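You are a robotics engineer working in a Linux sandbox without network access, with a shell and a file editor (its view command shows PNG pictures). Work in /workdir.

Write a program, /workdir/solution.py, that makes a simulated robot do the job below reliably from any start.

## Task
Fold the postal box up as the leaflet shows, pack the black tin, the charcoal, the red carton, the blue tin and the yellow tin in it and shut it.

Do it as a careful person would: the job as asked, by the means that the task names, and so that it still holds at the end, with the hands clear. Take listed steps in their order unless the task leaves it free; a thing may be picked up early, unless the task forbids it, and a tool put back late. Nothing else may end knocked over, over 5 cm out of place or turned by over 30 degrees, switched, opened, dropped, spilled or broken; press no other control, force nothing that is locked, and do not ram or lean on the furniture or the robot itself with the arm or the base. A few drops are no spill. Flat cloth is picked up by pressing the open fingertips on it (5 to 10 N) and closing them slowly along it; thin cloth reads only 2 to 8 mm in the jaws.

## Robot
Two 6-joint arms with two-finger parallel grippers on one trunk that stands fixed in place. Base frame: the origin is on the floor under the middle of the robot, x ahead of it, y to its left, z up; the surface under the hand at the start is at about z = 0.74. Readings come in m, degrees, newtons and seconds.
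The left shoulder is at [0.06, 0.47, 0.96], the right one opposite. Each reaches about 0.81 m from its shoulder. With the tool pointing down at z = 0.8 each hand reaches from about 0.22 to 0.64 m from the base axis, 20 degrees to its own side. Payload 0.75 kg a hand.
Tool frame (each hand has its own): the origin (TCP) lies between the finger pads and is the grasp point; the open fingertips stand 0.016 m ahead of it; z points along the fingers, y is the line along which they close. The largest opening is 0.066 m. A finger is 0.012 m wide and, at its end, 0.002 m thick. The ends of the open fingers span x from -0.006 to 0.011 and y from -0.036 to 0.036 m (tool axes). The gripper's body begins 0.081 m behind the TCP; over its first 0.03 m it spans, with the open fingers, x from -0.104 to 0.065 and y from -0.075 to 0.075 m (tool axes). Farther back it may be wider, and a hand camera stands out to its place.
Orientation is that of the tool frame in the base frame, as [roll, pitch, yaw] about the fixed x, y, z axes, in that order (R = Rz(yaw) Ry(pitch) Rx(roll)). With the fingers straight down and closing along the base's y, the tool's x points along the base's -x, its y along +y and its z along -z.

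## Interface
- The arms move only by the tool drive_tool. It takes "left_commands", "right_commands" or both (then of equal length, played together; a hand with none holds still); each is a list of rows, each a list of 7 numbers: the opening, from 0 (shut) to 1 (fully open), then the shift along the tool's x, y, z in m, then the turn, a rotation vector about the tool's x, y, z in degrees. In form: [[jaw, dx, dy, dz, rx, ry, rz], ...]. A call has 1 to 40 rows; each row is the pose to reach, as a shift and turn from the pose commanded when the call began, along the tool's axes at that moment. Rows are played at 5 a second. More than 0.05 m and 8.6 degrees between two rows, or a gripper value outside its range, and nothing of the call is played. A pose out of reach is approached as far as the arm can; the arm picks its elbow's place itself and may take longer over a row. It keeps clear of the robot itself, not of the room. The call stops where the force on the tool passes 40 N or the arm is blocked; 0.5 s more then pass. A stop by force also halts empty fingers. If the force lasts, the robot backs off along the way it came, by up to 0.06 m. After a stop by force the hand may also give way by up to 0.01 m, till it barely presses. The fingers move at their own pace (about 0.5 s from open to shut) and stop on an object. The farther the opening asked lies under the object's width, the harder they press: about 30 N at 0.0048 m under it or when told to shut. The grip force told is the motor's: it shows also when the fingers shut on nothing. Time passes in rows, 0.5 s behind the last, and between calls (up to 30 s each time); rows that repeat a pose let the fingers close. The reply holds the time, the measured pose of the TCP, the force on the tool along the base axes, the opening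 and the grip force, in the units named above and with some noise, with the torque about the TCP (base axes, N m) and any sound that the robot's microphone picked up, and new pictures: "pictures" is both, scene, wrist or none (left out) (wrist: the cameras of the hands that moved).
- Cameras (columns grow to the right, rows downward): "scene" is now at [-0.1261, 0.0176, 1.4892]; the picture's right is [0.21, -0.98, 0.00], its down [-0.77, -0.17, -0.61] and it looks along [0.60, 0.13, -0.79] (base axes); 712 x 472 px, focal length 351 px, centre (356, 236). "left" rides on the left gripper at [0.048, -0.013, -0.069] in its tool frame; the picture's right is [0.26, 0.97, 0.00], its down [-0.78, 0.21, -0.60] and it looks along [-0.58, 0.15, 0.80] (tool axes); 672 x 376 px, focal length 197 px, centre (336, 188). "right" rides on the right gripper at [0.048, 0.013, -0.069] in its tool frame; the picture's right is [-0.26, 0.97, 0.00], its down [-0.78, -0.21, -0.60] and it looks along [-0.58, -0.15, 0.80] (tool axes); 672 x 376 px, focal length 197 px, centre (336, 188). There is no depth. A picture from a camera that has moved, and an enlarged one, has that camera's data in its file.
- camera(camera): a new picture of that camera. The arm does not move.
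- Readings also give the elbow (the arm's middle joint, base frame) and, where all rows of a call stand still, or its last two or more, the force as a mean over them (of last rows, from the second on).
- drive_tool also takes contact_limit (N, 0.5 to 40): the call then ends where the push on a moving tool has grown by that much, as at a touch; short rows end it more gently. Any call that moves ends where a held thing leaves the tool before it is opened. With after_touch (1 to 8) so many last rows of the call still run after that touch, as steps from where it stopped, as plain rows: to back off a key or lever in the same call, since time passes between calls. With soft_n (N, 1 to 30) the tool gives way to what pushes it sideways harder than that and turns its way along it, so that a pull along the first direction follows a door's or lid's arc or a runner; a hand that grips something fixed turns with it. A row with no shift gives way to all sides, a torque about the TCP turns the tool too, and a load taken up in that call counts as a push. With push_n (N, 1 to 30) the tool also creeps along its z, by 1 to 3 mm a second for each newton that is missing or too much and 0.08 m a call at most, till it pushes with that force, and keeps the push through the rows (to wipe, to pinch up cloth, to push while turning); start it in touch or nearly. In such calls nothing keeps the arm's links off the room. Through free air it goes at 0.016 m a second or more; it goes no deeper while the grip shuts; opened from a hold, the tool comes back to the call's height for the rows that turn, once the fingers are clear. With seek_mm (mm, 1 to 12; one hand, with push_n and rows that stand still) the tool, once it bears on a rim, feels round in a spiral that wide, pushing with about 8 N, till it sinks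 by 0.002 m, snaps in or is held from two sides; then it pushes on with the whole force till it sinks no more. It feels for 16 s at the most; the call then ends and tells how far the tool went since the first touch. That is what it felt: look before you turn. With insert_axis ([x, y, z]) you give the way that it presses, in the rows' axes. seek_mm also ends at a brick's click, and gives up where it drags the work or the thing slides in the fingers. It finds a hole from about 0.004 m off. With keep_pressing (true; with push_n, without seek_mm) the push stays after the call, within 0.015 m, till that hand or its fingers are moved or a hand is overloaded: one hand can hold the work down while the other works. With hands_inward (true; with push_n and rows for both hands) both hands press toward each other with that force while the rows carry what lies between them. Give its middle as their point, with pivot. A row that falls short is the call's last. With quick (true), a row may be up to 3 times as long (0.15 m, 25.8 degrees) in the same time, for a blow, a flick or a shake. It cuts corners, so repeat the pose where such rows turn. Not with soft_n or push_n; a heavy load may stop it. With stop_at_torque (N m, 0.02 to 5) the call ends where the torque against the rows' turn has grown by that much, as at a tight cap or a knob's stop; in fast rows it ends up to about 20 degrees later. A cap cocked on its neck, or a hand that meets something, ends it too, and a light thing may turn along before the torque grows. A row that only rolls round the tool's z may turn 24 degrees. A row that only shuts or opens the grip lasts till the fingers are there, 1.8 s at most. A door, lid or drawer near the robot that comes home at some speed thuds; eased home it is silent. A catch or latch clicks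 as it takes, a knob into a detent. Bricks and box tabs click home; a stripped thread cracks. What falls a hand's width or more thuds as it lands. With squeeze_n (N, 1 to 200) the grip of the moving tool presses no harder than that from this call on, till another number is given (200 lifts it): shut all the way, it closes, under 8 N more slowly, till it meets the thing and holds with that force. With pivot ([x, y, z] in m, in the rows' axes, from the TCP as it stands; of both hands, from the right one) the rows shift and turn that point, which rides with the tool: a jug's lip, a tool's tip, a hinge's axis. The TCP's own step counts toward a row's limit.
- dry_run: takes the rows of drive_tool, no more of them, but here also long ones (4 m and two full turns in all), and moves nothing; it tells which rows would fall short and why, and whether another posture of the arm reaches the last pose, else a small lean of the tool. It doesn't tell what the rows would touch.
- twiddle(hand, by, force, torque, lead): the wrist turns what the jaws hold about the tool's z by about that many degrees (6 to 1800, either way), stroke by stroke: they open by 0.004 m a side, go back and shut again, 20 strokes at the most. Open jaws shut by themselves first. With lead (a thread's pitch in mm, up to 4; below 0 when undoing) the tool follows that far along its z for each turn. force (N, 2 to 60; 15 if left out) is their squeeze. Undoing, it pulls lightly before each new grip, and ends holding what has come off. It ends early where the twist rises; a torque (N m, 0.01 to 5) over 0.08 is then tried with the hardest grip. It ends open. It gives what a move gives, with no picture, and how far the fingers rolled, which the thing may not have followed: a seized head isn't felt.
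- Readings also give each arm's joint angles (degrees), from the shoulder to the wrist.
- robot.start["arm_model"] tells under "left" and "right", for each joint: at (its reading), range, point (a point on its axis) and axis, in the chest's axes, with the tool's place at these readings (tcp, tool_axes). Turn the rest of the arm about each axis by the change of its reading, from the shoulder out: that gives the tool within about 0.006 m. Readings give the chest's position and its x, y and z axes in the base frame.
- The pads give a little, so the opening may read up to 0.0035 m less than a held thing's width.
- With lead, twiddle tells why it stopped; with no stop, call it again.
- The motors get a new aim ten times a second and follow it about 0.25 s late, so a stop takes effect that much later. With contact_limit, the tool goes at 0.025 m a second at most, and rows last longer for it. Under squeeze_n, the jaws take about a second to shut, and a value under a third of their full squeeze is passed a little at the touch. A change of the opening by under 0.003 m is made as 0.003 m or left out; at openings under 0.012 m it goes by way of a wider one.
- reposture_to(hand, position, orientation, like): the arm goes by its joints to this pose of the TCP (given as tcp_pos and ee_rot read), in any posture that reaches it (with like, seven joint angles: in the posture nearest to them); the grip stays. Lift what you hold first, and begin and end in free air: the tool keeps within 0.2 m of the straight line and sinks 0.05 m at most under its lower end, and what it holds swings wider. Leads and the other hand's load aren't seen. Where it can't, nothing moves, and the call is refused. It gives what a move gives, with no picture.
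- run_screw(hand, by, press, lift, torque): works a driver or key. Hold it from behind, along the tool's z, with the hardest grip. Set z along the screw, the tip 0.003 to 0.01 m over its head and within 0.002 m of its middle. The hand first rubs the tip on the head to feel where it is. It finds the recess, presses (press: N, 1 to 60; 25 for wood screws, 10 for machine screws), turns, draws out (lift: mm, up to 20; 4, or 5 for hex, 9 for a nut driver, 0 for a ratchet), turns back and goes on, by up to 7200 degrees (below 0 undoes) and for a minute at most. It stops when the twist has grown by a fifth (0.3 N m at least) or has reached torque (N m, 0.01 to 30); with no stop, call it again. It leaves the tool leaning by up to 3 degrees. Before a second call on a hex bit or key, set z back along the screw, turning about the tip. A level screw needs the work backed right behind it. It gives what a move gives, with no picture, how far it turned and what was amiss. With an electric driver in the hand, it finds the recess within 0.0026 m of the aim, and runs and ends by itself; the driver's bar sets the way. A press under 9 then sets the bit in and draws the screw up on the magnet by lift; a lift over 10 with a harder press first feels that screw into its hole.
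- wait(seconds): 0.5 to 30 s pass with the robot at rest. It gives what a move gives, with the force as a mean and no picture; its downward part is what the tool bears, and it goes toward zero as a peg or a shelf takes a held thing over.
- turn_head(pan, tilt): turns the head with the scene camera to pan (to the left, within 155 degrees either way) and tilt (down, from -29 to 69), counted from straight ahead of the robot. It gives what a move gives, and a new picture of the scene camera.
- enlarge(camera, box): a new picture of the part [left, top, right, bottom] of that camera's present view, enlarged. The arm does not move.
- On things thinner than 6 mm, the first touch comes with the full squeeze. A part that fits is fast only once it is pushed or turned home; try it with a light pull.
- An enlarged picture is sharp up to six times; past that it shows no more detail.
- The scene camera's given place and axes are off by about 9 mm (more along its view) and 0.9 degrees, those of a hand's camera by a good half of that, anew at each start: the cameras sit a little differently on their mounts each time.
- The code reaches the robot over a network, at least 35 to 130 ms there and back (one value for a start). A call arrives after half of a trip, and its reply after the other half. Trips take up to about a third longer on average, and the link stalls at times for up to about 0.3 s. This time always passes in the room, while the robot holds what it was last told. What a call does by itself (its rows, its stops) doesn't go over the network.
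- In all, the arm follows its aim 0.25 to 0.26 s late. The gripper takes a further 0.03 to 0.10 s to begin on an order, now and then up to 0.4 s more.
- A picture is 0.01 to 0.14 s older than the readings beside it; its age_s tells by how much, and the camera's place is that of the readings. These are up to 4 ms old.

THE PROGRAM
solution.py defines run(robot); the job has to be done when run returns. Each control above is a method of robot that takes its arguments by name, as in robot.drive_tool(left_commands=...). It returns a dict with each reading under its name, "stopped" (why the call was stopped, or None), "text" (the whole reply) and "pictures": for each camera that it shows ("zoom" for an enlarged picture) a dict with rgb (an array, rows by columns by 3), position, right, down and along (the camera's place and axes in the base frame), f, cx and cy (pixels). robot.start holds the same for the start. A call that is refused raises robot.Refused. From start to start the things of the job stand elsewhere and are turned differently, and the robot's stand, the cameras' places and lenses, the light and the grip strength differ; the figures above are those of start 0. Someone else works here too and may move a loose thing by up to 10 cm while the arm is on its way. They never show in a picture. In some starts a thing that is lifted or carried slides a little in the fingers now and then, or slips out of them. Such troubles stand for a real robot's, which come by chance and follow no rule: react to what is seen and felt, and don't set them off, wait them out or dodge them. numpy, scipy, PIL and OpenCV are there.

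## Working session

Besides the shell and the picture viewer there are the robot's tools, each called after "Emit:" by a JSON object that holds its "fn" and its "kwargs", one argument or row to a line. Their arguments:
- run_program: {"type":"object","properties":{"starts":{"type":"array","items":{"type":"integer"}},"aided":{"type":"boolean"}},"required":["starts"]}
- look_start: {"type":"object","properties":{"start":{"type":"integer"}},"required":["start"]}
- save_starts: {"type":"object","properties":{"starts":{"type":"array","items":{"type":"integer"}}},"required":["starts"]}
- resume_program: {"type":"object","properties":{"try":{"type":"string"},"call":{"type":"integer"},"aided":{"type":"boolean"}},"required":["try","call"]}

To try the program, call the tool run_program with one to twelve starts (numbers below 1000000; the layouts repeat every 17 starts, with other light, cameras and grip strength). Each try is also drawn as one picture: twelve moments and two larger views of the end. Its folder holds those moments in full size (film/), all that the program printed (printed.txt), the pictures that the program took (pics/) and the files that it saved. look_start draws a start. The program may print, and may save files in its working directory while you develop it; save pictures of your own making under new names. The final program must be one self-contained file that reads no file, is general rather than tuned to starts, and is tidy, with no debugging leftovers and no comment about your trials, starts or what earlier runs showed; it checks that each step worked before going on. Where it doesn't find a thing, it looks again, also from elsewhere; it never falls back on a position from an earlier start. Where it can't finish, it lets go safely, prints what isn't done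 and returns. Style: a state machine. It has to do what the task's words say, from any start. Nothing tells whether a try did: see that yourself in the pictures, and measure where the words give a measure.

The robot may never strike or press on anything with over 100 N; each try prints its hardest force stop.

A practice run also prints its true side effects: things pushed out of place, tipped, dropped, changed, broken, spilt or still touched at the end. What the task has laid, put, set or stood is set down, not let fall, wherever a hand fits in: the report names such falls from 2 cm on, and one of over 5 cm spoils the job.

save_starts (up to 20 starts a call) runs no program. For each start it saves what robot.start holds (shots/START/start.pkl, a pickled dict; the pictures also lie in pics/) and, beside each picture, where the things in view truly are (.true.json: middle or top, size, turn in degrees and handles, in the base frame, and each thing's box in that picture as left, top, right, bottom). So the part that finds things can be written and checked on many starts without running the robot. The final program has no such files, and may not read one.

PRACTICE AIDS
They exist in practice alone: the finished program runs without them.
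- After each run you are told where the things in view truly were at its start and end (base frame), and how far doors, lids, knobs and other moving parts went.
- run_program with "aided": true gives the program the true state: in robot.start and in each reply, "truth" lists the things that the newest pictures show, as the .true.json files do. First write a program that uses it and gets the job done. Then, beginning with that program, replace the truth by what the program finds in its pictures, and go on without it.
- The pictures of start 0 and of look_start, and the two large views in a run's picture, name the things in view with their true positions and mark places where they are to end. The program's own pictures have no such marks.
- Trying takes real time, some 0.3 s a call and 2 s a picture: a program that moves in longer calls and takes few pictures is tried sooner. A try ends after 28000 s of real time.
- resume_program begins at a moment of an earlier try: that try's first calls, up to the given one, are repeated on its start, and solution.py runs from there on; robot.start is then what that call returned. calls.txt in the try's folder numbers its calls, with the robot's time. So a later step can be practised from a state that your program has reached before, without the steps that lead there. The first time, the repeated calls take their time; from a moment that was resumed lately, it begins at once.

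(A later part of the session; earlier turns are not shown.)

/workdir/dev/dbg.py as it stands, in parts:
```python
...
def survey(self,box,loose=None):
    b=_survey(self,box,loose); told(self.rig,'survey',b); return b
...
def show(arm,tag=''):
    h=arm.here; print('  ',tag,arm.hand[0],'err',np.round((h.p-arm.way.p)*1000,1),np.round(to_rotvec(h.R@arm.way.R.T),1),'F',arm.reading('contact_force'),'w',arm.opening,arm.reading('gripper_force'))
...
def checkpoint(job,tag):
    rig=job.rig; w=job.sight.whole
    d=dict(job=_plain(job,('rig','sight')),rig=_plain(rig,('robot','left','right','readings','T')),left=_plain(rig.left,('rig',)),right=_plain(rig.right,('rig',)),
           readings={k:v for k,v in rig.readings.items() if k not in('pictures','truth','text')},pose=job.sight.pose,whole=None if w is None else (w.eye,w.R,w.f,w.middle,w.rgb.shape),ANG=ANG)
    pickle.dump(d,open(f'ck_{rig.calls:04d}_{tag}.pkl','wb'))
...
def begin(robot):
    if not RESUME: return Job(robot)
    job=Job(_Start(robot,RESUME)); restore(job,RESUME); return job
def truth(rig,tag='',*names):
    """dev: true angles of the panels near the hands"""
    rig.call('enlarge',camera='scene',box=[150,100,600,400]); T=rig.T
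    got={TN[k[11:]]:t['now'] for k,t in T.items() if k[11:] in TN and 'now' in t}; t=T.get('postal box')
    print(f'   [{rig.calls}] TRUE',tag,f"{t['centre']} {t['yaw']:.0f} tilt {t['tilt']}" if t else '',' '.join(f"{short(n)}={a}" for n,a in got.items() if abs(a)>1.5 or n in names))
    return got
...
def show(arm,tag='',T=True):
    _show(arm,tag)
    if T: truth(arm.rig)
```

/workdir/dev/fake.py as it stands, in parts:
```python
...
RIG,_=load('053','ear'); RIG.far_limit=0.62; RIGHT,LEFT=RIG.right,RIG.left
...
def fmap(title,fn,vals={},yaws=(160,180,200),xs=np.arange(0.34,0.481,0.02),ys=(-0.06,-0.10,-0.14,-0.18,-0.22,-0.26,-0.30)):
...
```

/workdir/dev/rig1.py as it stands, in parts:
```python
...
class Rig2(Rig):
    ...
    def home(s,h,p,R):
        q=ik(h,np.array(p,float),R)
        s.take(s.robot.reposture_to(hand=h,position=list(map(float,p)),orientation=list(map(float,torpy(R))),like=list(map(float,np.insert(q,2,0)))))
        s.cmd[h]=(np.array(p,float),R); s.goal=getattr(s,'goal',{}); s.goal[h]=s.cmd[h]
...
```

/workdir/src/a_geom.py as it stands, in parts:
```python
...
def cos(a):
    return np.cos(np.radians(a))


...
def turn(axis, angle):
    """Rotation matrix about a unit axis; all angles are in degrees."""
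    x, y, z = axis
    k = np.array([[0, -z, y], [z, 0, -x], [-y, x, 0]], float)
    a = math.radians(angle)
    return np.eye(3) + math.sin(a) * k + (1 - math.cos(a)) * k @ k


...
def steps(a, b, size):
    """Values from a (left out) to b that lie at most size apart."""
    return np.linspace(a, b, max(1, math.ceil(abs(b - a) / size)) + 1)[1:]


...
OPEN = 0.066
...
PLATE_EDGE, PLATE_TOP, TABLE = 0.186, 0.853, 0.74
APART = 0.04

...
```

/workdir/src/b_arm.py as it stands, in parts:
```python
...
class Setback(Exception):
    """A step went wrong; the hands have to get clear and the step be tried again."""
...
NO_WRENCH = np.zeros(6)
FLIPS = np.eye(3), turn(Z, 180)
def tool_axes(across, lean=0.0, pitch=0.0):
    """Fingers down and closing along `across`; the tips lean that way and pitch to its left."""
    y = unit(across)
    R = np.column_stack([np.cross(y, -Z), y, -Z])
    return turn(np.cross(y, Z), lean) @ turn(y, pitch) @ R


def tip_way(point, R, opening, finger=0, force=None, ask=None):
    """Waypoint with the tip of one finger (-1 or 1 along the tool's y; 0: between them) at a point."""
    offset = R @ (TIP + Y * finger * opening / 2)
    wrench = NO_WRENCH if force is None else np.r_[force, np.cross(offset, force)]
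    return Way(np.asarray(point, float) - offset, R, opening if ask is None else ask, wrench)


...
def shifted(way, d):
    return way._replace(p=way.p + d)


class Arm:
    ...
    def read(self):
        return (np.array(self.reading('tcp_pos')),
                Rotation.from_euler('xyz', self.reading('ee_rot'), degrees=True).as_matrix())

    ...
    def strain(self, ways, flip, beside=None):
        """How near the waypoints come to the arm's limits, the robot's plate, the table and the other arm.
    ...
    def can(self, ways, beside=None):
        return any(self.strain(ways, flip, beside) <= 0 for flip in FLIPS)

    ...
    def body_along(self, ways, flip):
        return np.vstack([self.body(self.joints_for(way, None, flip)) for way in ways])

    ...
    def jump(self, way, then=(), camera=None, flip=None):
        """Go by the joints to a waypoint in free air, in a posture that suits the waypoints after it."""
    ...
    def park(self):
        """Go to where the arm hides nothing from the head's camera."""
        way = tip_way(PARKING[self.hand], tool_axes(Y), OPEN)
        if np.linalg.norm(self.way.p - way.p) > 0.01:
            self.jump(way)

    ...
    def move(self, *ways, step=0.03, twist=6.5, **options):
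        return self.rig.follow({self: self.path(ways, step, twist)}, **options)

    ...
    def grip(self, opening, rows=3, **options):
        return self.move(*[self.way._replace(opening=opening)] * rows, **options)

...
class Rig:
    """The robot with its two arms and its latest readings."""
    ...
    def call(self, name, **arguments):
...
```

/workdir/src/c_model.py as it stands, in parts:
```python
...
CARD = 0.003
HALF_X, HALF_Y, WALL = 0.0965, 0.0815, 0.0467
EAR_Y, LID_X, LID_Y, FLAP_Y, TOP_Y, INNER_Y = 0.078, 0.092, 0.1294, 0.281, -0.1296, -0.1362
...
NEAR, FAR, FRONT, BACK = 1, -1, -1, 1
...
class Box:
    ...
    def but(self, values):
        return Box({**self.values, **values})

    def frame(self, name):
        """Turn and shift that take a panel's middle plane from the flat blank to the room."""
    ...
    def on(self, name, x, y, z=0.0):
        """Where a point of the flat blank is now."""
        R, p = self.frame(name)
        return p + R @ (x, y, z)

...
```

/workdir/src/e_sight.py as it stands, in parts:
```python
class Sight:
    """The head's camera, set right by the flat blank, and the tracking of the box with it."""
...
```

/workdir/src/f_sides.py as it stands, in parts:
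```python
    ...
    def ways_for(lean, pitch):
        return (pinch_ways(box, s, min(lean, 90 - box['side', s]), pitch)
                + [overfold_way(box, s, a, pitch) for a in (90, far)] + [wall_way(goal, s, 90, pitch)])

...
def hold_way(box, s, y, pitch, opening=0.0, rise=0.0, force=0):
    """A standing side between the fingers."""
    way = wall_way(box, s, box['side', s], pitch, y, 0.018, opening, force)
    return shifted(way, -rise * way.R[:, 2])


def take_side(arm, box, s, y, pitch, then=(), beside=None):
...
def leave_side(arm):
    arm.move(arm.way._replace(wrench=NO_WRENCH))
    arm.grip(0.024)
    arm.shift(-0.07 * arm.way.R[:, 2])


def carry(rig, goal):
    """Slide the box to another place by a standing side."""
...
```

```bash
cd /workdir && cat src/g_ears.py src/h_front.py dev/dbg.py dev/m4.py dev/m2.py dev/m1.py dev/fake.py dev/mk.py dev/see.py dev/ov.py dev/mont.py
```

```text
# ----------------------------------------------------------------- the ears
# The left hand holds the blank down while the right one pinches an ear and twists it in.

def anchor_ways(box, x, heading, lean):
    """The shut fingers on the flat inner wall; they lean along the box, turned toward its far side by the heading."""
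    spot = box(x, -0.164, CARD)
    R = tool_axes(turn(Z, heading) @ box.y, lean)
    return [tip_way(spot + 0.07 * Z, R, 0), tip_way(spot + 0.009 * Z, R, 0), tip_way(spot, R, 0, force=-12 * Z)]


def anchor(arm, ways, flip):
    top, low, down = ways
    arm.jump(top, [low, down], flip=flip)
    arm.move(top, top, low, step=0.02)
    arm.land()
    arm.press(down.wrench[:3])


def lift_anchor(arm):
    arm.move(arm.way._replace(wrench=NO_WRENCH))
    arm.shift(0.08 * Z)


def ear_way(box, s, t, angle, pitch, side=85, opening=0.0, rise=0.0):
    """An ear between the fingers while it is turned in by this angle.

    The side is kept leaning out a little, or else a front ear's corner would catch in the floor's slot.
    """
    upright = turn(np.cross(Z, -s * box.x), side - 90)
    twist = turn(upright @ Z, s * t * angle) @ upright
    R = twist @ tool_axes(-s * box.x, 0, -s * t * pitch)
    spot = box(s * HALF_X, t * EAR_Y, CARD / 2) + twist @ (t * 0.031 * box.y + 0.027 * Z)
    return tip_way(spot - rise * R[:, 2], R, opening)


def ear_ways(box, s, t, pitch):
    start = box['ear', s, t]
    return ([ear_way(box, s, t, start, pitch, min(85, box['side', s]), 0.03, rise) for rise in (0.05, 0)]
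            + [ear_way(box, s, t, a, pitch) for a in steps(start, EAR_TWIST, 36)])


EAR_PITCHES = 0, 7, 14
EAR_TWIST = 142


def plan_ear(rig, box, s, t):
    """The left hand's waypoints and flip, and the right hand's pitch."""
    pitches = [pitch for pitch in EAR_PITCHES if rig.right.can(ear_ways(box, s, t, pitch))]
    if not pitches:
        raise Setback('an ear is out of reach')
    places = (-s * 0.072,) if t == FRONT else (0.03, -0.03)
    for x, heading, lean, flip in itertools.product(places, (-15, 0, 25), (35, 28, 42), FLIPS):
        ways = anchor_ways(box, x, heading, lean)
        if rig.left.strain(ways, flip) <= 0:
            beside = rig.left.body_along(ways[2:], flip)
            for pitch in pitches:
                if rig.right.can(ear_ways(box, s, t, pitch), beside):
                    return ways, flip, pitch
    raise Setback('no room for both hands at an ear')


def fold_ear(rig, s, t):
    arm, box = rig.right, rig.box
    ways, flip, pitch = plan_ear(rig, box, s, t)
    anchor(rig.left, ways, flip)
    top, low, *rest = ear_ways(box, s, t, pitch)
    arm.jump(top, [low, *rest])
    arm.move(top, low, low, low, step=0.02)
    arm.grip(0, 4)
    if arm.opening < 0.0008:
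        raise Setback('the fingers missed the ear')
    arm.move(*[ear_way(box, s, t, a, pitch) for a in steps(box['ear', s, t], EAR_TWIST, 6)])
    rig.call('wait', seconds=6)
    show(arm, 'twisted')
    arm.move(*[ear_way(box, s, t, a, pitch) for a in steps(EAR_TWIST, 86, 6)])
    arm.grip(0.02)
    arm.shift(0.06 * Z)
    lift_anchor(rig.left)


# ----------------------------------------------------------- the front wall
# The right hand lifts the box by a side so that a finger of the left hand gets under the front strip and sweeps it
# up and over. While that finger holds it down, the right hand straddles the wall and squeezes the tabs home.

STRIP_PATH = [(22, 4, 2), (35, 6, 3), (50, 8, 4), (65, 10, 5), (80, 12, 6), (90, 15, 8), (90, 22, 8), (90, 30, 9),
              (90, 38, 10), (90, 45, 12), (90, 51, 13), (90, 56, 14)]


def rolled(box, front, bend):
    return box.but({'front': front, 'top': bend, 'inner': bend})


def sweep_ways(box, heading):
    """The lower fingertip on the outside of the inner wall, along STRIP_PATH: front angle, bend and force."""
    R, ways = tool_axes(turn(Z, heading) @ box.y, 47), []
    for front, bend, force in STRIP_PATH:
        strip = rolled(box, front, bend)
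        ways.append(tip_way(strip.on('inner', 0.07, INNER_Y - 0.023, -CARD / 2), R,
                            np.interp(bend, (22, 45), (OPEN, 0.03)), -1, force * strip.frame('inner')[0][:, 2]))
    return ways


def sweep_entry(box, first):
    first = first._replace(wrench=NO_WRENCH)
    return [shifted(first, -0.065 * box.y + 0.04 * Z), shifted(first, -0.045 * box.y + 0.004 * Z), first]


def hoisted(box, share=1.0):
    return box.but({'z': TABLE + 0.047 * share, 'roll': -6.5 * share})


def straddle_way(box, x, pitch, bend, slack=0.0, rise=0.0, force=0):
    """One finger outside the upright front wall, the other's tip on the inner wall."""
    tip = rolled(box, 90, bend).on('inner', x, INNER_Y - 0.033, -CARD / 2)
    gap = (tip - box(0, -HALF_Y - CARD / 2)) @ box.y
    return tip_way(tip + rise * Z, tool_axes(box.y, 0, pitch), gap + max(0, slack), 1, -force * Z, gap + slack)


def straddle_ways(box, x, pitch):
    return [straddle_way(box, x, pitch, 56, 0.012, 0.06), straddle_way(box, x, pitch, 56, 0.006, 0.008),
            straddle_way(box, x, pitch, 60, 0.003, force=12), straddle_way(box, x, pitch, 90)]


def plan_front(rig, box):
    """The left hand's waypoints and flip, and the right hand's hold on the side and its place on the wall."""
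    left, right = rig.left, rig.right
    for heading, flip in itertools.product((22, 34, 10), FLIPS):
        ways = sweep_ways(box, heading)
        if left.strain(sweep_entry(box, ways[0]) + ways[::3] + ways[-1:], flip) <= 0:
            try:
                hold = right.first_that_fits(
                    lambda a: [hold_way(box, *a, force=12), hold_way(box, *a, rise=0.065), hold_way(hoisted(box), *a)],
                    itertools.product([NEAR], (0.025, 0.04), (20, 30)), left.body_along(ways[5::2], flip))
                place = right.first_that_fits(lambda a: straddle_ways(box, *a), itertools.product(
                    [-0.07], (0, -8, -16, 8)), left.body_along(ways[-1:], flip))
            except Setback:
                continue
            return ways, flip, hold, place
    raise Setback('no room for both hands at the front wall')


def fold_front(rig):
    left, right, box = rig.left, rig.right, rig.box
    ways, flip, hold, place = plan_front(rig, box)
    print(flip[0, 0], hold, place)
    entry = sweep_entry(box, ways[0])
    left.jump(entry[0], entry[1:] + ways, flip=flip)
    take_side(right, box, *hold, beside=left.body_along(ways[5::2], flip))
    right.move(*[hold_way(hoisted(box, k), *hold) for k in steps(0, 1, 0.2)])
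    left.move(*entry, entry[-1], step=0.015)
    show(left, 'under')
    right.move(*[hold_way(hoisted(box, k), *hold, force=12 * (1 - k)) for k in steps(1, 0, 0.125)])
    show(right, 'lowered')
    left.move(*ways[:6], step=0.007)
    show(left, 'upright')
    left.move(*ways[6:], step=0.004)
    show(left, 'over')
    leave_side(right)
    show(left, 'alone')
    top, low, down, _ = straddle_ways(box, *place)
    right.jump(top, [low, down])
    right.move(top, top, low, low, down, down, step=0.015)
    show(right, 'straddling')
    left.move(left.way._replace(wrench=NO_WRENCH), shifted(left.way._replace(wrench=NO_WRENCH), 0.015 * Z))
    left.shift(0.03 * Z - 0.07 * left.way.R[:, 2])
    show(right, 'taken over')
    right.move(*[straddle_way(box, *place, a, np.interp(a, (60, 75), (0.002, -0.003)), force=np.interp(a, (70, 90), (12, 4)))
                 for a in steps(60, 90, 1.5)])
    show(right, 'down')
    right.grip(0, 10)
    show(right, 'squeezed')
    right.move(right.way._replace(wrench=NO_WRENCH))
    right.grip(0.03)
    show(right, 'opened')
    right.shift(0.07 * Z)
import pickle,base64,zlib
np.set_printoptions(precision=4, suppress=True, linewidth=200)
ANG={}
def short(n):
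    return n if isinstance(n,str) else n[0]+('N' if n[1]>0 else 'F')+('' if len(n)<3 else 'b' if n[2]>0 else 'f')
TN={'front wall':'front','wall top':'top','inner wall':'inner','back wall':'back','lid':'lid','lid flap':'flap'}
for _s,_w in ((1,'right'),(-1,'left')):
    TN.update({f'{_w} side':('side',_s),f'{_w} front ear':('ear',_s,-1),f'{_w} back ear':('ear',_s,1),f'{_w} lid wing':('wing',_s)})
def _note(self,name,reply):
    self.calls=getattr(self,'calls',0)+1
    for l in reply['text'].split('\n'):
        if l and not l.startswith(('clock','left_','right_','chest','head pan','left joints allow','right joints allow','stops so far','taken')) and 'of its own' not in l: print('   TEXT',l[:200])
    if 'truth' in reply and reply.get('pictures'):
        T=reply['truth']; T=T['things'] if isinstance(T,dict) else T; self.T={t['name']:t for t in T}
Rig.note=_note
def told(rig,tag,est=None):
    out=[]; T=getattr(rig,'T',{})
    if 'postal box' in T:
        t=T['postal box']; out.append(f"true {t['centre'][:2]} {t['yaw']:.0f}"+(f" TILT {t['tilt']} z {t['centre'][2]}" if t['tilt'] else ''))
    if est is not None: out.append(f"est {est.centre[:2].round(3)} {wrap(est['yaw']):.1f}")
    now={TN[n[11:]]:t['now'] for n,t in T.items() if n[11:] in TN and 'now' in t}
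    for n in PANELS:
        changed=n in now and abs(now[n]-ANG.get(n,0))>0.9; e=est[n] if est is not None else None
        if changed: ANG[n]=now[n]
        if changed or (e is not None and abs(e-ANG.get(('e',n),0))>1.5): out.append(f"{short(n)}={now.get(n,'')}"+(f"/{e:.0f}" if e is not None else '')); ANG['e',n]=e if e is not None else ANG.get(('e',n),0)
    print(f"[{rig.calls}] {tag} t={rig.readings['clock']}",', '.join(out))
_survey=Sight.survey
def survey(self,box,loose=None):
    b=_survey(self,box,loose); told(self.rig,'survey',b); return b
Sight.survey=survey
def peek(job,tag): job.sight.view_of(job.rig.box); told(job.rig,tag)
def show(arm,tag=''):
    h=arm.here; print('  ',tag,arm.hand[0],'err',np.round((h.p-arm.way.p)*1000,1),np.round(to_rotvec(h.R@arm.way.R.T),1),'F',arm.reading('contact_force'),'w',arm.opening,arm.reading('gripper_force'))
def _plain(o,skip): return {k:(('BOX',v.values) if isinstance(v,Box) else ('WAY',tuple(v)) if isinstance(v,Way) else v) for k,v in o.__dict__.items() if k not in skip}
def _fill(o,d):
    for k,v in d.items(): setattr(o,k,Box(v[1]) if type(v) is tuple and len(v)==2 and isinstance(v[0],str) and v[0]=='BOX' else Way(*v[1]) if type(v) is tuple and len(v)==2 and isinstance(v[0],str) and v[0]=='WAY' else v)
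def checkpoint(job,tag):
    rig=job.rig; w=job.sight.whole
    d=dict(job=_plain(job,('rig','sight')),rig=_plain(rig,('robot','left','right','readings','T')),left=_plain(rig.left,('rig',)),right=_plain(rig.right,('rig',)),
           readings={k:v for k,v in rig.readings.items() if k not in('pictures','truth','text')},pose=job.sight.pose,whole=None if w is None else (w.eye,w.R,w.f,w.middle,w.rgb.shape),ANG=ANG)
    pickle.dump(d,open(f'ck_{rig.calls:04d}_{tag}.pkl','wb'))
def restore(job,blob):
    d=pickle.loads(zlib.decompress(base64.b64decode(blob))); rig=job.rig
    _fill(job,d['job']); _fill(rig,d['rig']); _fill(rig.left,d['left']); _fill(rig.right,d['right']); rig.readings=d['readings']; job.sight.pose=d['pose']; ANG.update(d['ANG'])
    w=job.sight.whole=View.__new__(View); w.eye,w.R,w.f,w.middle,shape=d['whole']; w.rgb=np.zeros(shape,np.float32)
class _Start:
    def __init__(s,robot,blob): s.r=robot; s.start=pickle.loads(zlib.decompress(base64.b64decode(blob)))['readings']
    def __getattr__(s,k): return getattr(s.r,k)
def begin(robot):
    if not RESUME: return Job(robot)
    job=Job(_Start(robot,RESUME)); restore(job,RESUME); return job
def truth(rig,tag='',*names):
    """dev: true angles of the panels near the hands"""
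    rig.call('enlarge',camera='scene',box=[150,100,600,400]); T=rig.T
    got={TN[k[11:]]:t['now'] for k,t in T.items() if k[11:] in TN and 'now' in t}; t=T.get('postal box')
    print(f'   [{rig.calls}] TRUE',tag,f"{t['centre']} {t['yaw']:.0f} tilt {t['tilt']}" if t else '',' '.join(f"{short(n)}={a}" for n,a in got.items() if abs(a)>1.5 or n in names))
    return got
_show=show
def show(arm,tag='',T=True):
    _show(arm,tag)
    if T: truth(arm.rig)
class Job:
    def __init__(self,robot): self.rig=Rig(robot); self.sight=Sight(self.rig); self.n=0
def look(job,tag,exp={},loose={}):
    truth(job.rig,tag); job.rig.right.park(); job.rig.left.park(); job.sight.survey(job.rig.box.but(exp),loose); job.n+=1; checkpoint(job,tag)
def run(robot):
    job=begin(robot); rig,sight=job.rig,job.sight
    fold_front(rig); look(job,'front',{'front':90,'top':90,'inner':90},{})
class Job:
    def __init__(self,robot): self.rig=Rig(robot); self.sight=Sight(self.rig); self.n=0
def look(job,tag,exp={},loose={}):
    truth(job.rig,tag); job.rig.right.park(); job.sight.survey(job.rig.box.but(exp),loose); job.n+=1; checkpoint(job,tag)
def P(x,y,yaw): return {'x':x,'y':y,'yaw':yaw}
def side(job,s,g1,g2):
    rig=job.rig
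    if rig.box['side',s]<20 and rig.box['ear',s,1]<20: lift_ear(rig,s); look(job,'lift',{('ear',s,1):28},{('ear',s,1):(0,60)})
    if rig.box['side',s]<20: wrench_side(rig,s,rig.box.but(g1)); look(job,'wrench',{('side',s):33,**g1},{('side',s):(0,38),('ear',s,1):(0,60)})
    if rig.box['side',s]<42: fold_side(rig,s,rig.box); look(job,'raise',{('side',s):55},{('side',s):(42,110),('ear',s,1):(-5,60)})
    if rig.box['side',s]<70: fold_side(rig,s,rig.box.but(g2)); look(job,'fold',{('side',s):83,**g2},{('side',s):(10,110),('ear',s,1):(-5,60)})
def run(robot):
    job=begin(robot); rig,sight=job.rig,job.sight; rig.far_limit=0.63
    side(job,1,P(0.44,-0.175,180),P(0.385,-0.175,163))
    side(job,-1,P(0.375,-0.175,163),P(0.41,-0.15,180))
class Job:
    def __init__(self,robot): self.rig=Rig(robot); self.sight=Sight(self.rig)
def run(robot):
    job=begin(robot); rig,sight=job.rig,job.sight
    rig.left.park(); rig.right.park(); sight.find_blank()
    import time; t0=time.time()
    sight.calibrate(rig.right,14); print(rig.right.errors.round(3),time.time()-t0); sight.survey(rig.box)
    sight.calibrate(rig.left,12); print(rig.left.errors.round(3),time.time()-t0); sight.survey(rig.box); sight.wide()
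    checkpoint(job,'cal')
import glob,pickle,time
for f in sorted(glob.glob('/workdir/src/*.py')):
    if 'z_run' not in f: exec(open(f).read())
np.set_printoptions(precision=3, suppress=True, linewidth=200)
def load(run,tag,i=-1):
    d=pickle.load(open(sorted(glob.glob(f'/workdir/runs/{run}*/ck_*{tag}*.pkl'))[i],'rb'))
    class R0: start=d['readings']
    rig=Rig(R0()); rig.left.errors,rig.right.errors=d['left']['errors'],d['right']['errors']; rig.left.flip,rig.right.flip=d['left']['flip'],d['right']['flip']
    rig.box=Box(d['rig']['box'][1]); rig.far_limit=d['rig']['far_limit']; return rig,d
RIG,_=load('053','ear'); RIG.far_limit=0.62; RIGHT,LEFT=RIG.right,RIG.left
for a in (RIGHT,LEFT): a.errors=np.zeros(18); a.errors[11]=-0.011
UP={('side',1):84,('side',-1):84}; EARS={**UP,**{('ear',s,t):84 for s in (1,-1) for t in (1,-1)}}
def fmap(title,fn,vals={},yaws=(160,180,200),xs=np.arange(0.34,0.481,0.02),ys=(-0.06,-0.10,-0.14,-0.18,-0.22,-0.26,-0.30)):
    print(title,' x=',xs.round(2),yaws); t0=time.time()
    for y in ys:
        row=[]
        for yaw in yaws:
            r=''
            for x in xs:
                try: k=fn(Box({'x':x,'y':y,'yaw':yaw,**vals})); r+=k if isinstance(k,str) else '#'
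                except Setback as e: r+='.' if 'reach' in str(e) else '-'
            row.append(r)
        print('  y=%.2f'%y,'   '.join(row))
    print('  %.0f ms each'%((time.time()-t0)*1000/len(ys)/len(xs)/len(yaws)))
#!/usr/bin/env python3
"""mk.py main.py [try checkpoint-substring]: dev build into solution.py"""
import sys,glob,base64,zlib,py_compile
src=''.join(open(f).read() for f in sorted(glob.glob('/workdir/src/*.py')) if not f.endswith('z_run.py'))
blob=''
if len(sys.argv)>2:
    f=sorted(glob.glob(f'/workdir/runs/{sys.argv[2]}*/ck_*{sys.argv[3]}*.pkl'))[int(sys.argv[4]) if len(sys.argv)>4 else -1]
    blob=base64.b64encode(zlib.compress(open(f,'rb').read())).decode(); print('resume',f.split('/')[-2],'call',int(f.split('ck_')[1][:4]),f.split('/')[-1])
open('/workdir/solution.py','w').write(src+'\n'+open('/workdir/dev/dbg.py').read()+f'RESUME={blob!r}\n'+open('/workdir/'+sys.argv[1]).read())
py_compile.compile('/workdir/solution.py',doraise=True)
for f in ('a_geom','b_arm','c_model','d_see','e_sight'): exec(open(f'/workdir/src/{f}.py').read())
import pickle,json,copy,time
np.set_printoptions(precision=3, suppress=True, linewidth=200)
def loadpic(path):
    c=json.load(open(path.replace('.png','.json'))); c['rgb']=cv2.imread(path)[:,:,::-1].copy(); return c
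def moved(view,x):
    v=copy.copy(view); v.R=from_rotvec(x[:3])@view.R; v.eye=view.eye+x[3:6]; return v
def draw(view,box,k=2):
    im=cv2.resize(view.rgb.astype(np.uint8),None,fx=k,fy=k,interpolation=cv2.INTER_CUBIC)[:,:,::-1].copy()
    for u,v in view.outline(box,box.edges(view.eye)):
        if abs(u)<5000 and abs(v)<5000: cv2.circle(im,(int((u+0.5)*k*16-8),int((v+0.5)*k*16-8)),20,(0,0,255),-1,cv2.LINE_AA,4)
    return im
def sheet(ims,cols=2,path='/tmp/a.png'):
    h=max(i.shape[0] for i in ims); w=max(i.shape[1] for i in ims); rows=(len(ims)+cols-1)//cols; W=np.zeros((h*rows,w*cols,3),np.uint8)
    for i,m in enumerate(ims): W[i//cols*h:i//cols*h+m.shape[0],i%cols*w:i%cols*w+m.shape[1]]=m
    cv2.imwrite(path,W)
"""ov.py RUN CK PIC : overlay of the checkpoint's box on a zoom picture"""
import sys,glob
exec(open('/workdir/dev/see.py').read())
def ck(run,tag,i=-1):
    d=pickle.load(open(sorted(glob.glob(f'/workdir/runs/{run}*/ck_*{tag}*.pkl'))[i],'rb')); return d,Box(d['rig']['box'][1])
def zoom(run,n,d):
    f=[f for f in sorted(glob.glob(f'/workdir/runs/{run}*/pics/*_zoom.png'))][n]; return View(loadpic(f),*d['pose'])
if __name__=='__main__':
    d,box=ck(sys.argv[1],sys.argv[2]); v=zoom(sys.argv[1],int(sys.argv[3]),d); print({k:round(x,3) for k,x in box.values.items() if abs(x)>0.01},v.agreement(box))
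    cv2.imwrite('/tmp/a.png',draw(v,box,1.6))
import sys
from PIL import Image
fs=sys.argv[1:]
cols=2
if fs[0].isdigit(): cols=int(fs.pop(0))
ims=[Image.open(f).convert('RGB') for f in fs]
w=712 if cols<=2 else 1424//cols
ims=[m.resize((w,int(m.height*w/m.width)),Image.LANCZOS) if m.width>w else m for m in ims]
h=max(m.height for m in ims); rows=(len(ims)+cols-1)//cols
W=Image.new('RGB',(w*min(cols,len(ims)),h*rows))
for i,m in enumerate(ims): W.paste(m,((i%cols)*w,(i//cols)*h))
W.save('/tmp/a.png')
```

```bash
cd /workdir && ls runs | tail -5; cat runs/055_start3/printed.txt | head -70; ls runs/055_start3 runs/055_start3/pics | head -60; ls start0/pics
```

```text
051_start3
052_start3
053_start3
054_start3
055_start3
-1.0 (1, 0.025, 30) (-0.07, -8)
   under l err [ 0.8  3.6 -4.1] [0.7 0.3 0.2] F [-1.4, 11.3, 6.4] w 0.0659 0.1
   [288] TRUE  [0.37, -0.192, 0.769] 179 tilt 12 sideN=74.2 earNb=83.7 earNf=83.0 front=2.2 earFf=82.3
   lowered r err [-2.1 -3.1 -1.1] [-0.7 -0.  -0.1] F [-4.3, -5.4, 23.4] w 0.0018 32.5
   [290] TRUE  [0.369, -0.195, 0.741] 179 tilt 0 sideN=86.3 earNb=83.7 inner=6.2 earNf=83.0 top=7.4 front=18.0 earFf=82.3
   upright l err [-4.1  1.4 -5. ] [ 0.7  0.6 -0.1] F [-4.4, 16.9, 3.6] w 0.0659 0.0
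   [292] TRUE  [0.369, -0.195, 0.741] 179 tilt 0 sideN=86.0 earNb=83.7 inner=7.7 earNf=91.5 top=11.0 front=90.6 earFf=91.1
   over l err [-3.1 -0.3  2.8] [-0.   0.2 -0. ] F [-0.5, -5.8, 17.5] w 0.0284 0.0
   [294] TRUE  [0.369, -0.195, 0.741] 179 tilt 0 sideN=87.7 earNf=94.7 earNb=83.7 inner=14.9 top=81.2 front=88.9 earFf=94.9 earFb=83.1
   alone l err [-2.5  1.9 -1.9] [ 0.5 -0.1 -0.4] F [0.0, -2.7, 20.0] w 0.0284 0.1
   [298] TRUE  [0.37, -0.194, 0.741] 178 tilt 0 earNf=91.0 top=96.8 inner=12.3 earNb=83.7 sideN=90.1 front=88.1 earFf=90.9
   straddling r err [-1.3  0.4 -0.2] [-0.1  0.3 -0. ] F [6.1, 4.4, 22.7] w 0.0403 1.3
   [302] TRUE  [0.37, -0.194, 0.742] 178 tilt 0 earFf=89.7 earNf=90.1 top=97.5 inner=13.3 sideN=90.2 sideF=90.2 front=87.8 earNb=83.7 earFb=83.1
   TEXT stopped in row 4 (left hand): the force on the tool passed its limit at 40 N (the readings are from after the stop); the commanded pose is now the measured one
Traceback (most recent call last):
  File "solution.py", line 1345, in run
    fold_front(rig); look(job,'front',{'front':90,'top':90,'inner':90},{})
    ~~~~~~~~~~^^^^^
  File "solution.py", line 1265, in fold_front
    left.shift(0.03 * Z - 0.07 * left.way.R[:, 2])
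    ~~~~~~~~~~^^^^^^^^^^^^^^^^^^^^^^^^^^^^^^^^^^^^
  File "solution.py", line 369, in shift
    return self.move(shifted(self.way, d), **options)
           ~~~~~~~~~^^^^^^^^^^^^^^^^^^^^^^^^^^^^^^^^^
  File "solution.py", line 366, in move
    return self.rig.follow({self: self.path(ways, step, twist)}, **options)
           ~~~~~~~~~~~~~~~^^^^^^^^^^^^^^^^^^^^^^^^^^^^^^^^^^^^^^^^^^^^^^^^^
  File "solution.py", line 444, in follow
    raise Setback(stop or 'a hand fell short of its path')
<run_path>.Setback: stopped in row 4 (left hand): the force on the tool passed its limit at 40 N (the readings are from after the stop); the commanded pose is now the measured one
runs/055_start3:
calls.txt
film
film.png
pics
printed.txt
solution.py

runs/055_start3/pics:
334_zoom.json
334_zoom.png
342_zoom.json
342_zoom.png
344_zoom.json
344_zoom.png
346_zoom.json
346_zoom.png
348_zoom.json
348_zoom.png
352_zoom.json
352_zoom.png
356_zoom.json
356_zoom.png
000_left.json
000_left.png
000_right.json
000_right.png
000_scene.json
000_scene.png
```

View /workdir/start0/pics/000_scene.png

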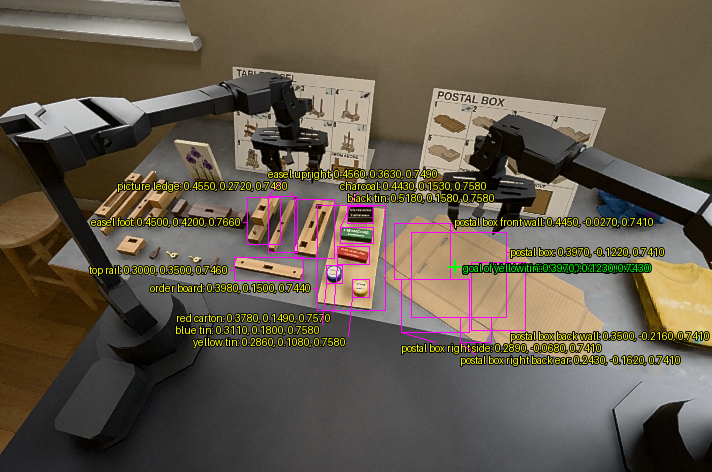

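```bash
cd /workdir && python3 dev/mont.py 2 runs/055_start3/pics/346_zoom.png runs/055_start3/pics/352_zoom.png runs/055_start3/pics/356_zoom.png $(ls runs/055_start3/film/*.png | tail -1); ls runs/055_start3/film; tail -12 runs/055_start3/calls.txt
```

```text
00_393s.png
01_393s.png
02_420s.png
03_420s.png
04_420s.png
05_420s.png
06_444s.png
07_444s.png
08_444s.png
09_444s.png
10_466s.png
11_466s.png
293 454.7 s drive_tool
294 454.8 s enlarge
295 455.6 s drive_tool
296 456.8 s drive_tool
297 458.1 s drive_tool
298 458.1 s enlarge
299 459.3 s reposture_to
300 461.8 s reposture_to
301 464.1 s drive_tool
302 464.2 s enlarge
303 465.2 s drive_tool
304 466.4 s drive_tool
```

View /tmp/a.png

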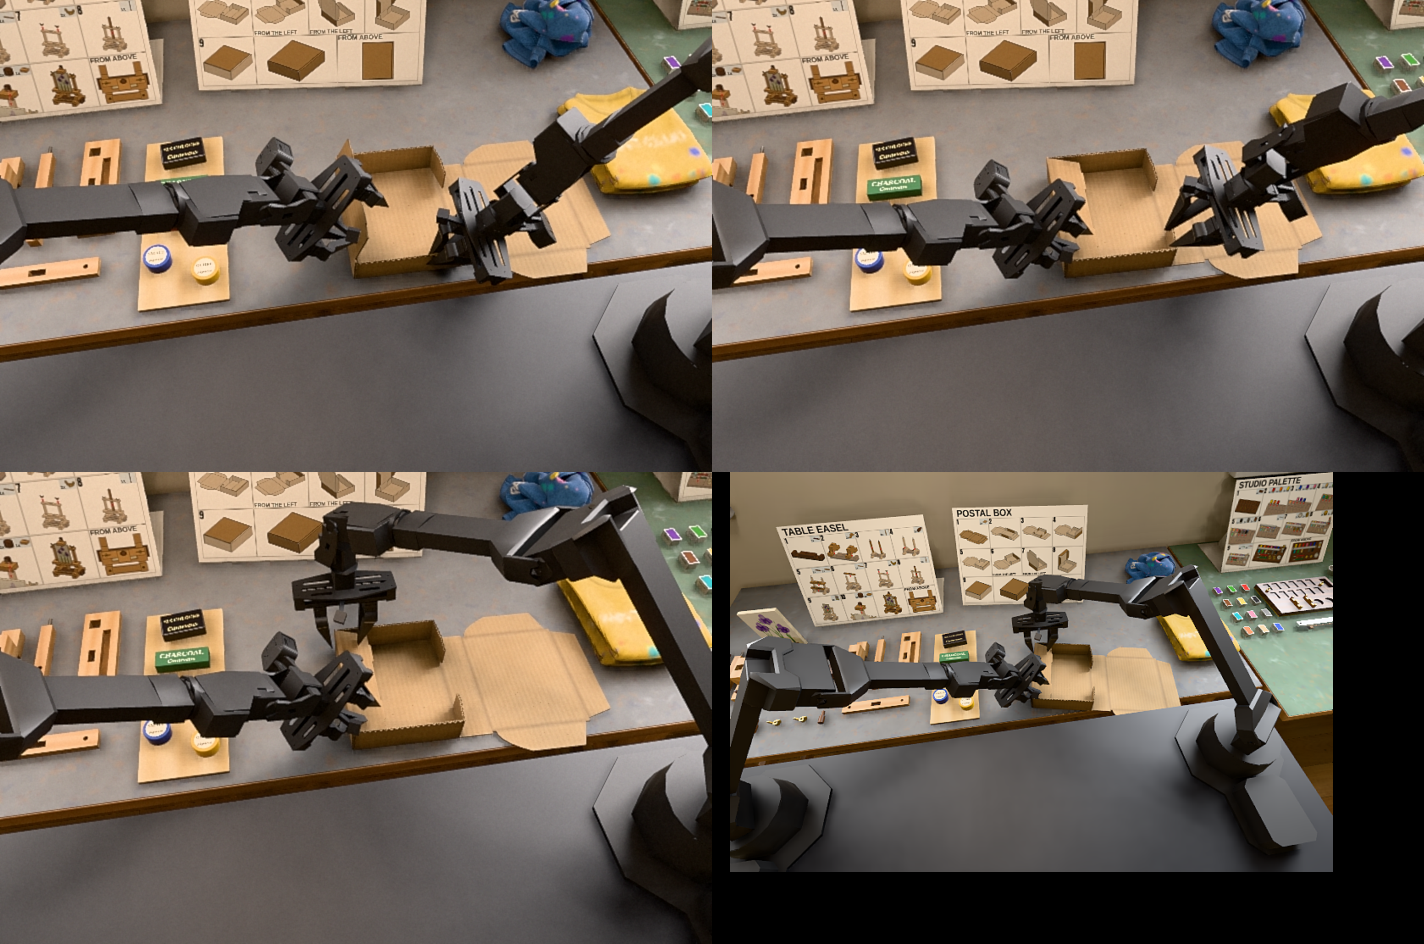

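```bash
cd /workdir && python3 -c "
from PIL import Image
import glob
fs=sorted(glob.glob('runs/055_start3/film/*.png'))
for f in fs[-4:]: print(f,Image.open(f).size)
a=Image.open('runs/055_start3/film.png'); print(a.size)
"; python3 dev/mont.py 2 runs/055_start3/film/08_444s.png runs/055_start3/film/09_444s.png runs/055_start3/film/10_466s.png runs/055_start3/film/11_466s.png
```

```text
runs/055_start3/film/08_444s.png (640, 400)
runs/055_start3/film/09_444s.png (640, 400)
runs/055_start3/film/10_466s.png (640, 400)
runs/055_start3/film/11_466s.png (640, 400)
(1280, 1000)
```

View /workdir/runs/055_start3/film.png

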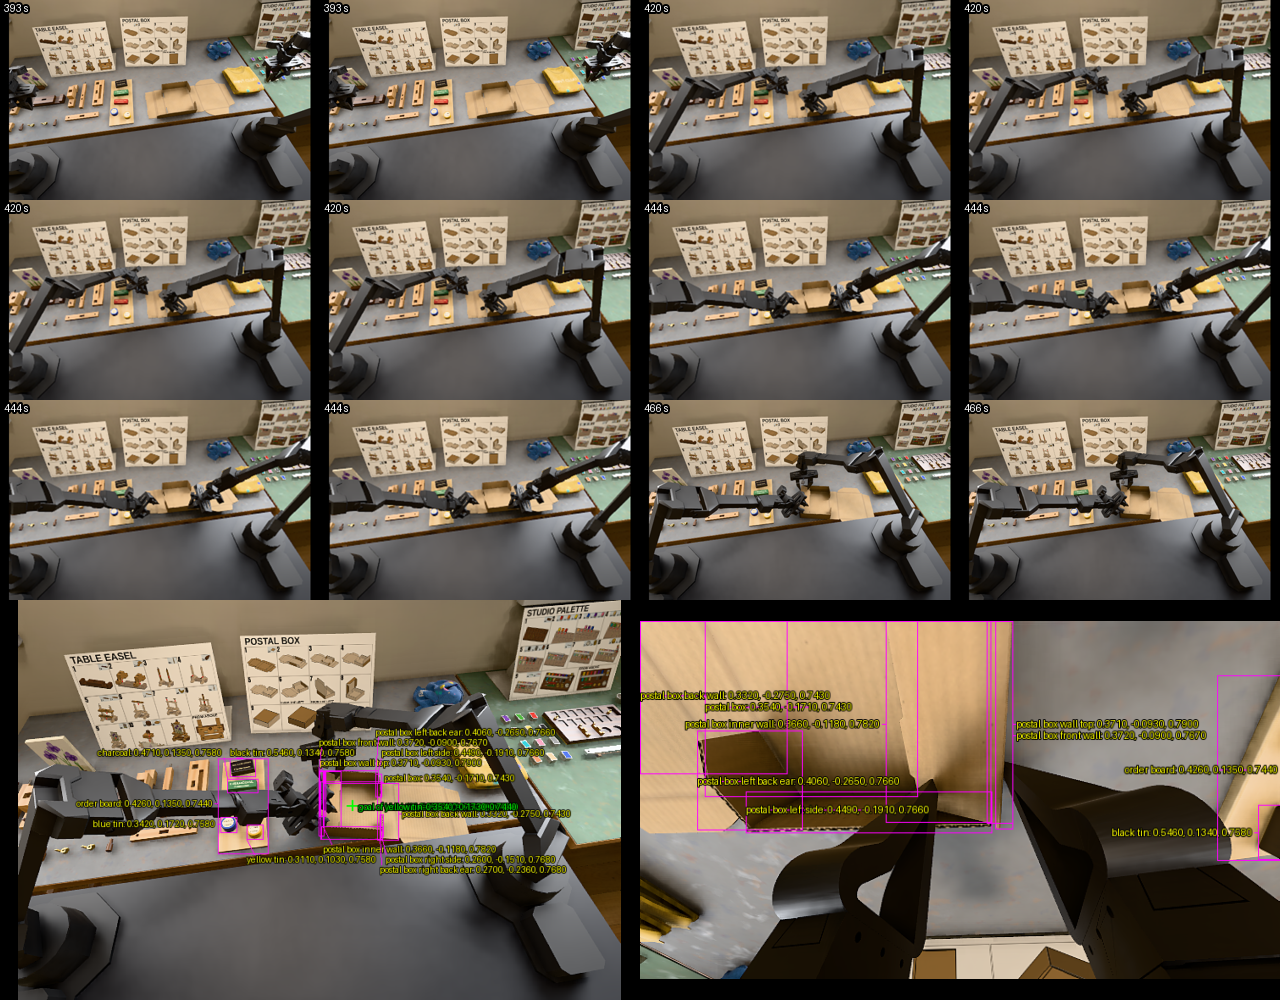

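```bash
cd /workdir && cp src/h_front.py dev/old_front.txt && cat > src/h_front.py <<'EOF'


# ----------------------------------------------------------- the front wall
# The right hand lifts the box by a side so that a finger of the left hand gets under the front strip and sweeps it
# up and over. Then the left hand pushes the strip down inside the box, straddles the wall and squeezes the tabs home.

# The angles of the strip's three creases, and the force that it takes to hold them.
SWEEP = [(22, 4, 4, 2), (35, 6, 5, 3), (50, 8, 6, 4), (65, 10, 7, 5), (80, 11, 8, 6), (90, 15, 9, 8), (90, 30, 10, 8),
         (90, 48, 11, 9), (90, 66, 12, 10), (90, 84, 13, 11)]
SPRING_BACK = [(88, 72, 10, 8), (78, 64, 6, 5), (66, 56, 3, 2), (52, 48, 0, 0), (40, 40, 0, 0)]
TUCK = [(66, 56, 3, 2), (78, 66, 6, 5), (88, 80, 10, 8), (90, 92, 13, 11), (90, 97, 22, 12), (90, 97, 35, 12),
        (90, 96, 48, 12), (90, 94, 60, 12), (90, 92, 72, 12), (90, 90, 84, 12), (90, 90, 90, 12)]
HOLDS = list(itertools.product([NEAR], (0.025, 0.04), (20, 30)))


def on_strip(box, x, along, front, top, inner, force):
    """A spot on the outside of the inner wall, and the push there."""
    strip = box.but({'front': front, 'top': top, 'inner': inner})
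    return strip.on('inner', x, INNER_Y - along, -CARD / 2), force * strip.frame('inner')[0][:, 2]


def hoisted(box, share=1.0):
    return box.but({'z': TABLE + 0.047 * share, 'roll': -6.5 * share})


def sweep_ways(box, x, heading):
    """The lower fingertip goes in under the strip, along SWEEP, and back out."""
    R, ways = tool_axes(turn(Z, heading) @ box.y, 47), []
    for stage in SWEEP + SPRING_BACK:
        spot, push = on_strip(box, x, 0.025, *stage)
        ways.append(tip_way(spot, R, OPEN, -1, push))
    first = ways[0]._replace(wrench=NO_WRENCH)
    return [shifted(first, -0.065 * box.y + 0.04 * Z), shifted(first, -0.045 * box.y + 0.004 * Z), first, *ways,
            shifted(ways[-1], 0.05 * Z - 0.03 * box.y)]


def tuck_ways(box, x, pitch, lean):
    """The front fingertip pushes the strip over and down; the other finger closes in on the wall from outside."""
    start, _ = on_strip(box, x, 0.031, box['front'], box['top'], box['inner'], 0)
    R = tool_axes(box.y, lean + 8, pitch)
    ways = [tip_way(start - 0.022 * box.y + h * Z, R, OPEN, 1) for h in (0.05, 0)]
    for stage in TUCK:
        spot, push = on_strip(box, x, 0.031, *stage)
        tilt = lean + np.interp(stage[2], (35, 84), (8, 0))
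        gap = (spot - box(0, -HALF_Y - CARD / 2)) @ box.y / cos(tilt)
        opening = min(OPEN, gap + np.interp(stage[2], (10, 13, 22, 35), (0.03, 0.02, 0.006, 0)))
        pinching = np.interp(stage[2], (22, 60), (0, 1))
        ways.append(tip_way(spot, tool_axes(box.y, tilt, pitch), opening, 1, push - pinching * (push @ box.y) * box.y,
                            opening - 0.003 * pinching))
    return ways + [shifted(ways[-1], 0.08 * Z)._replace(wrench=NO_WRENCH)]


def plan_pair(rig, box, ways_for, options, places):
    """The left hand's waypoints and flip, and how the right one holds the box at each of these places meanwhile."""
    left, right = rig.left, rig.right

    def holding(hold):
        return [hold_way(box, *hold, force=12), hold_way(box, *hold, rise=0.065), *[hold_way(b, *hold) for b in places]]

    holds = [hold for hold in HOLDS if right.can(holding(hold), NOBODY)]
    for option in options if holds else ():
        ways = ways_for(box, *option)
        for flip in FLIPS:
            if left.strain(ways[::2], flip, NOBODY) <= 0:
                beside = left.body_along(ways[::2], flip)
                for hold in holds:
                    if right.can(holding(hold), beside):
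                        return ways, flip, hold, beside
    raise Setback('the front wall is out of reach')


def plan_sweep(rig, box):
    return plan_pair(rig, box, sweep_ways, itertools.product((0.015, 0.05), (10, 22, 34)), [hoisted(box)])


def plan_tuck(rig, box):
    return plan_pair(rig, box, tuck_ways, [(x, pitch, lean) for lean in (2, 6) for x in (0.015, 0.05)
                                           for pitch in (10, 20, 30)], [])


def sweep_front(rig):
    left, right, box = rig.left, rig.right, rig.box
    ways, flip, hold, beside = plan_sweep(rig, box)
    entry, sweep, back = ways[:3], ways[3:3 + len(SWEEP)], ways[3 + len(SWEEP):]
    left.jump(entry[0], flip=flip)
    take_side(right, box, *hold, beside=beside)
    right.move(*[hold_way(hoisted(box, k), *hold) for k in steps(0, 1, 0.2)])
    left.move(*entry, entry[-1], step=0.015)
    right.move(*[hold_way(hoisted(box, k), *hold, force=12 * (1 - k)) for k in steps(1, 0, 0.125)])
    left.move(*sweep, step=0.006)
    rig.call('wait', seconds=5)
    show(left, 'over')
    left.move(*back, step=0.012)
    show(left, 'back')
    leave_side(right)


def tuck_front(rig):
    left, right, box = rig.left, rig.right, rig.box
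    ways, flip, hold, beside = plan_tuck(rig, box)
    take_side(right, box, *hold, beside=beside)
    right.move(hold_way(box, *hold, force=6), hold_way(box, *hold, force=12))
    left.jump(ways[0], flip=flip)
    left.move(*ways[:2], step=0.015)
    left.move(*ways[2:6], step=0.005)
    show(left, 'over')
    left.move(*ways[6:9], step=0.002)
    show(left, 'half')
    left.move(*ways[9:-1], step=0.002)
    show(left, 'down')
    left.grip(0, 10)
    show(left, 'squeezed')
    left.grip(0.024)
    show(left, 'opened')
    left.move(ways[-1]._replace(opening=0.024), step=0.02)
    leave_side(right)
EOF
sed -i 's/^APART = 0.04/APART = 0.04\nNOBODY = np.full((1, 3), 9.0)/' src/a_geom.py
cat > dev/f1.py <<'EOF'
exec(open('/workdir/dev/fake.py').read())
fmap('sweep',lambda b: plan_sweep(RIG,b) and '#',EARS)
fmap('tuck',lambda b: plan_tuck(RIG,b) and '#',{**EARS,'front':54,'top':50},ys=(-0.02,-0.06,-0.10,-0.14,-0.18,-0.22))
EOF
python3 dev/f1.py
```

```text
sweep  x= [0.34 0.36 0.38 0.4  0.42 0.44 0.46 0.48] (160, 180, 200)
  y=-0.06 ..######   ..######   #.######
  y=-0.10 ..######   ..######   ..######
  y=-0.14 ...#####   ..######   ..######
  y=-0.18 ..######   ..######   ..######
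  y=-0.22 ..###...   ..####..   ..##....
  y=-0.26 ........   ........   ........
  y=-0.30 ........   ........   ........
  19 ms each
tuck  x= [0.34 0.36 0.38 0.4  0.42 0.44 0.46 0.48] (160, 180, 200)
  y=-0.02 ...#####   ..######   ########
  y=-0.06 ...#####   ..######   ########
  y=-0.10 ...#####   ..######   ########
  y=-0.14 ...#####   ..######   ###.....
  y=-0.18 ...####.   ..##....   ........
  y=-0.22 ........   ........   ........
  37 ms each
```

```bash
cd /workdir && cat > dev/m4.py <<'EOF'
class Job:
    def __init__(self,robot): self.rig=Rig(robot); self.sight=Sight(self.rig); self.n=0
def P(x,y,yaw): return {'x':x,'y':y,'yaw':yaw}
def look(job,tag,exp={},loose={}):
    truth(job.rig,tag); job.rig.right.park(); job.rig.left.park(); job.sight.survey(job.rig.box.but(exp),loose); job.n+=1; checkpoint(job,tag)
def run(robot):
    job=begin(robot); rig,sight=job.rig,job.sight
    if rig.box['front']<30:
        sweep_front(rig); look(job,'sweep',{'front':54,'top':50,'inner':2},{'front':(20,90),'top':(0,90)})
        g=P(0.40,-0.14,180); carry(rig,rig.box.but(g)); look(job,'carry',g)
    tuck_front(rig); look(job,'tuck',{'front':90,'top':90,'inner':90},{})
EOF
python3 dev/mk.py dev/m4.py 054 ears
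```

```text
resume 054_start3 call 281 ck_0281_ears.pkl
```

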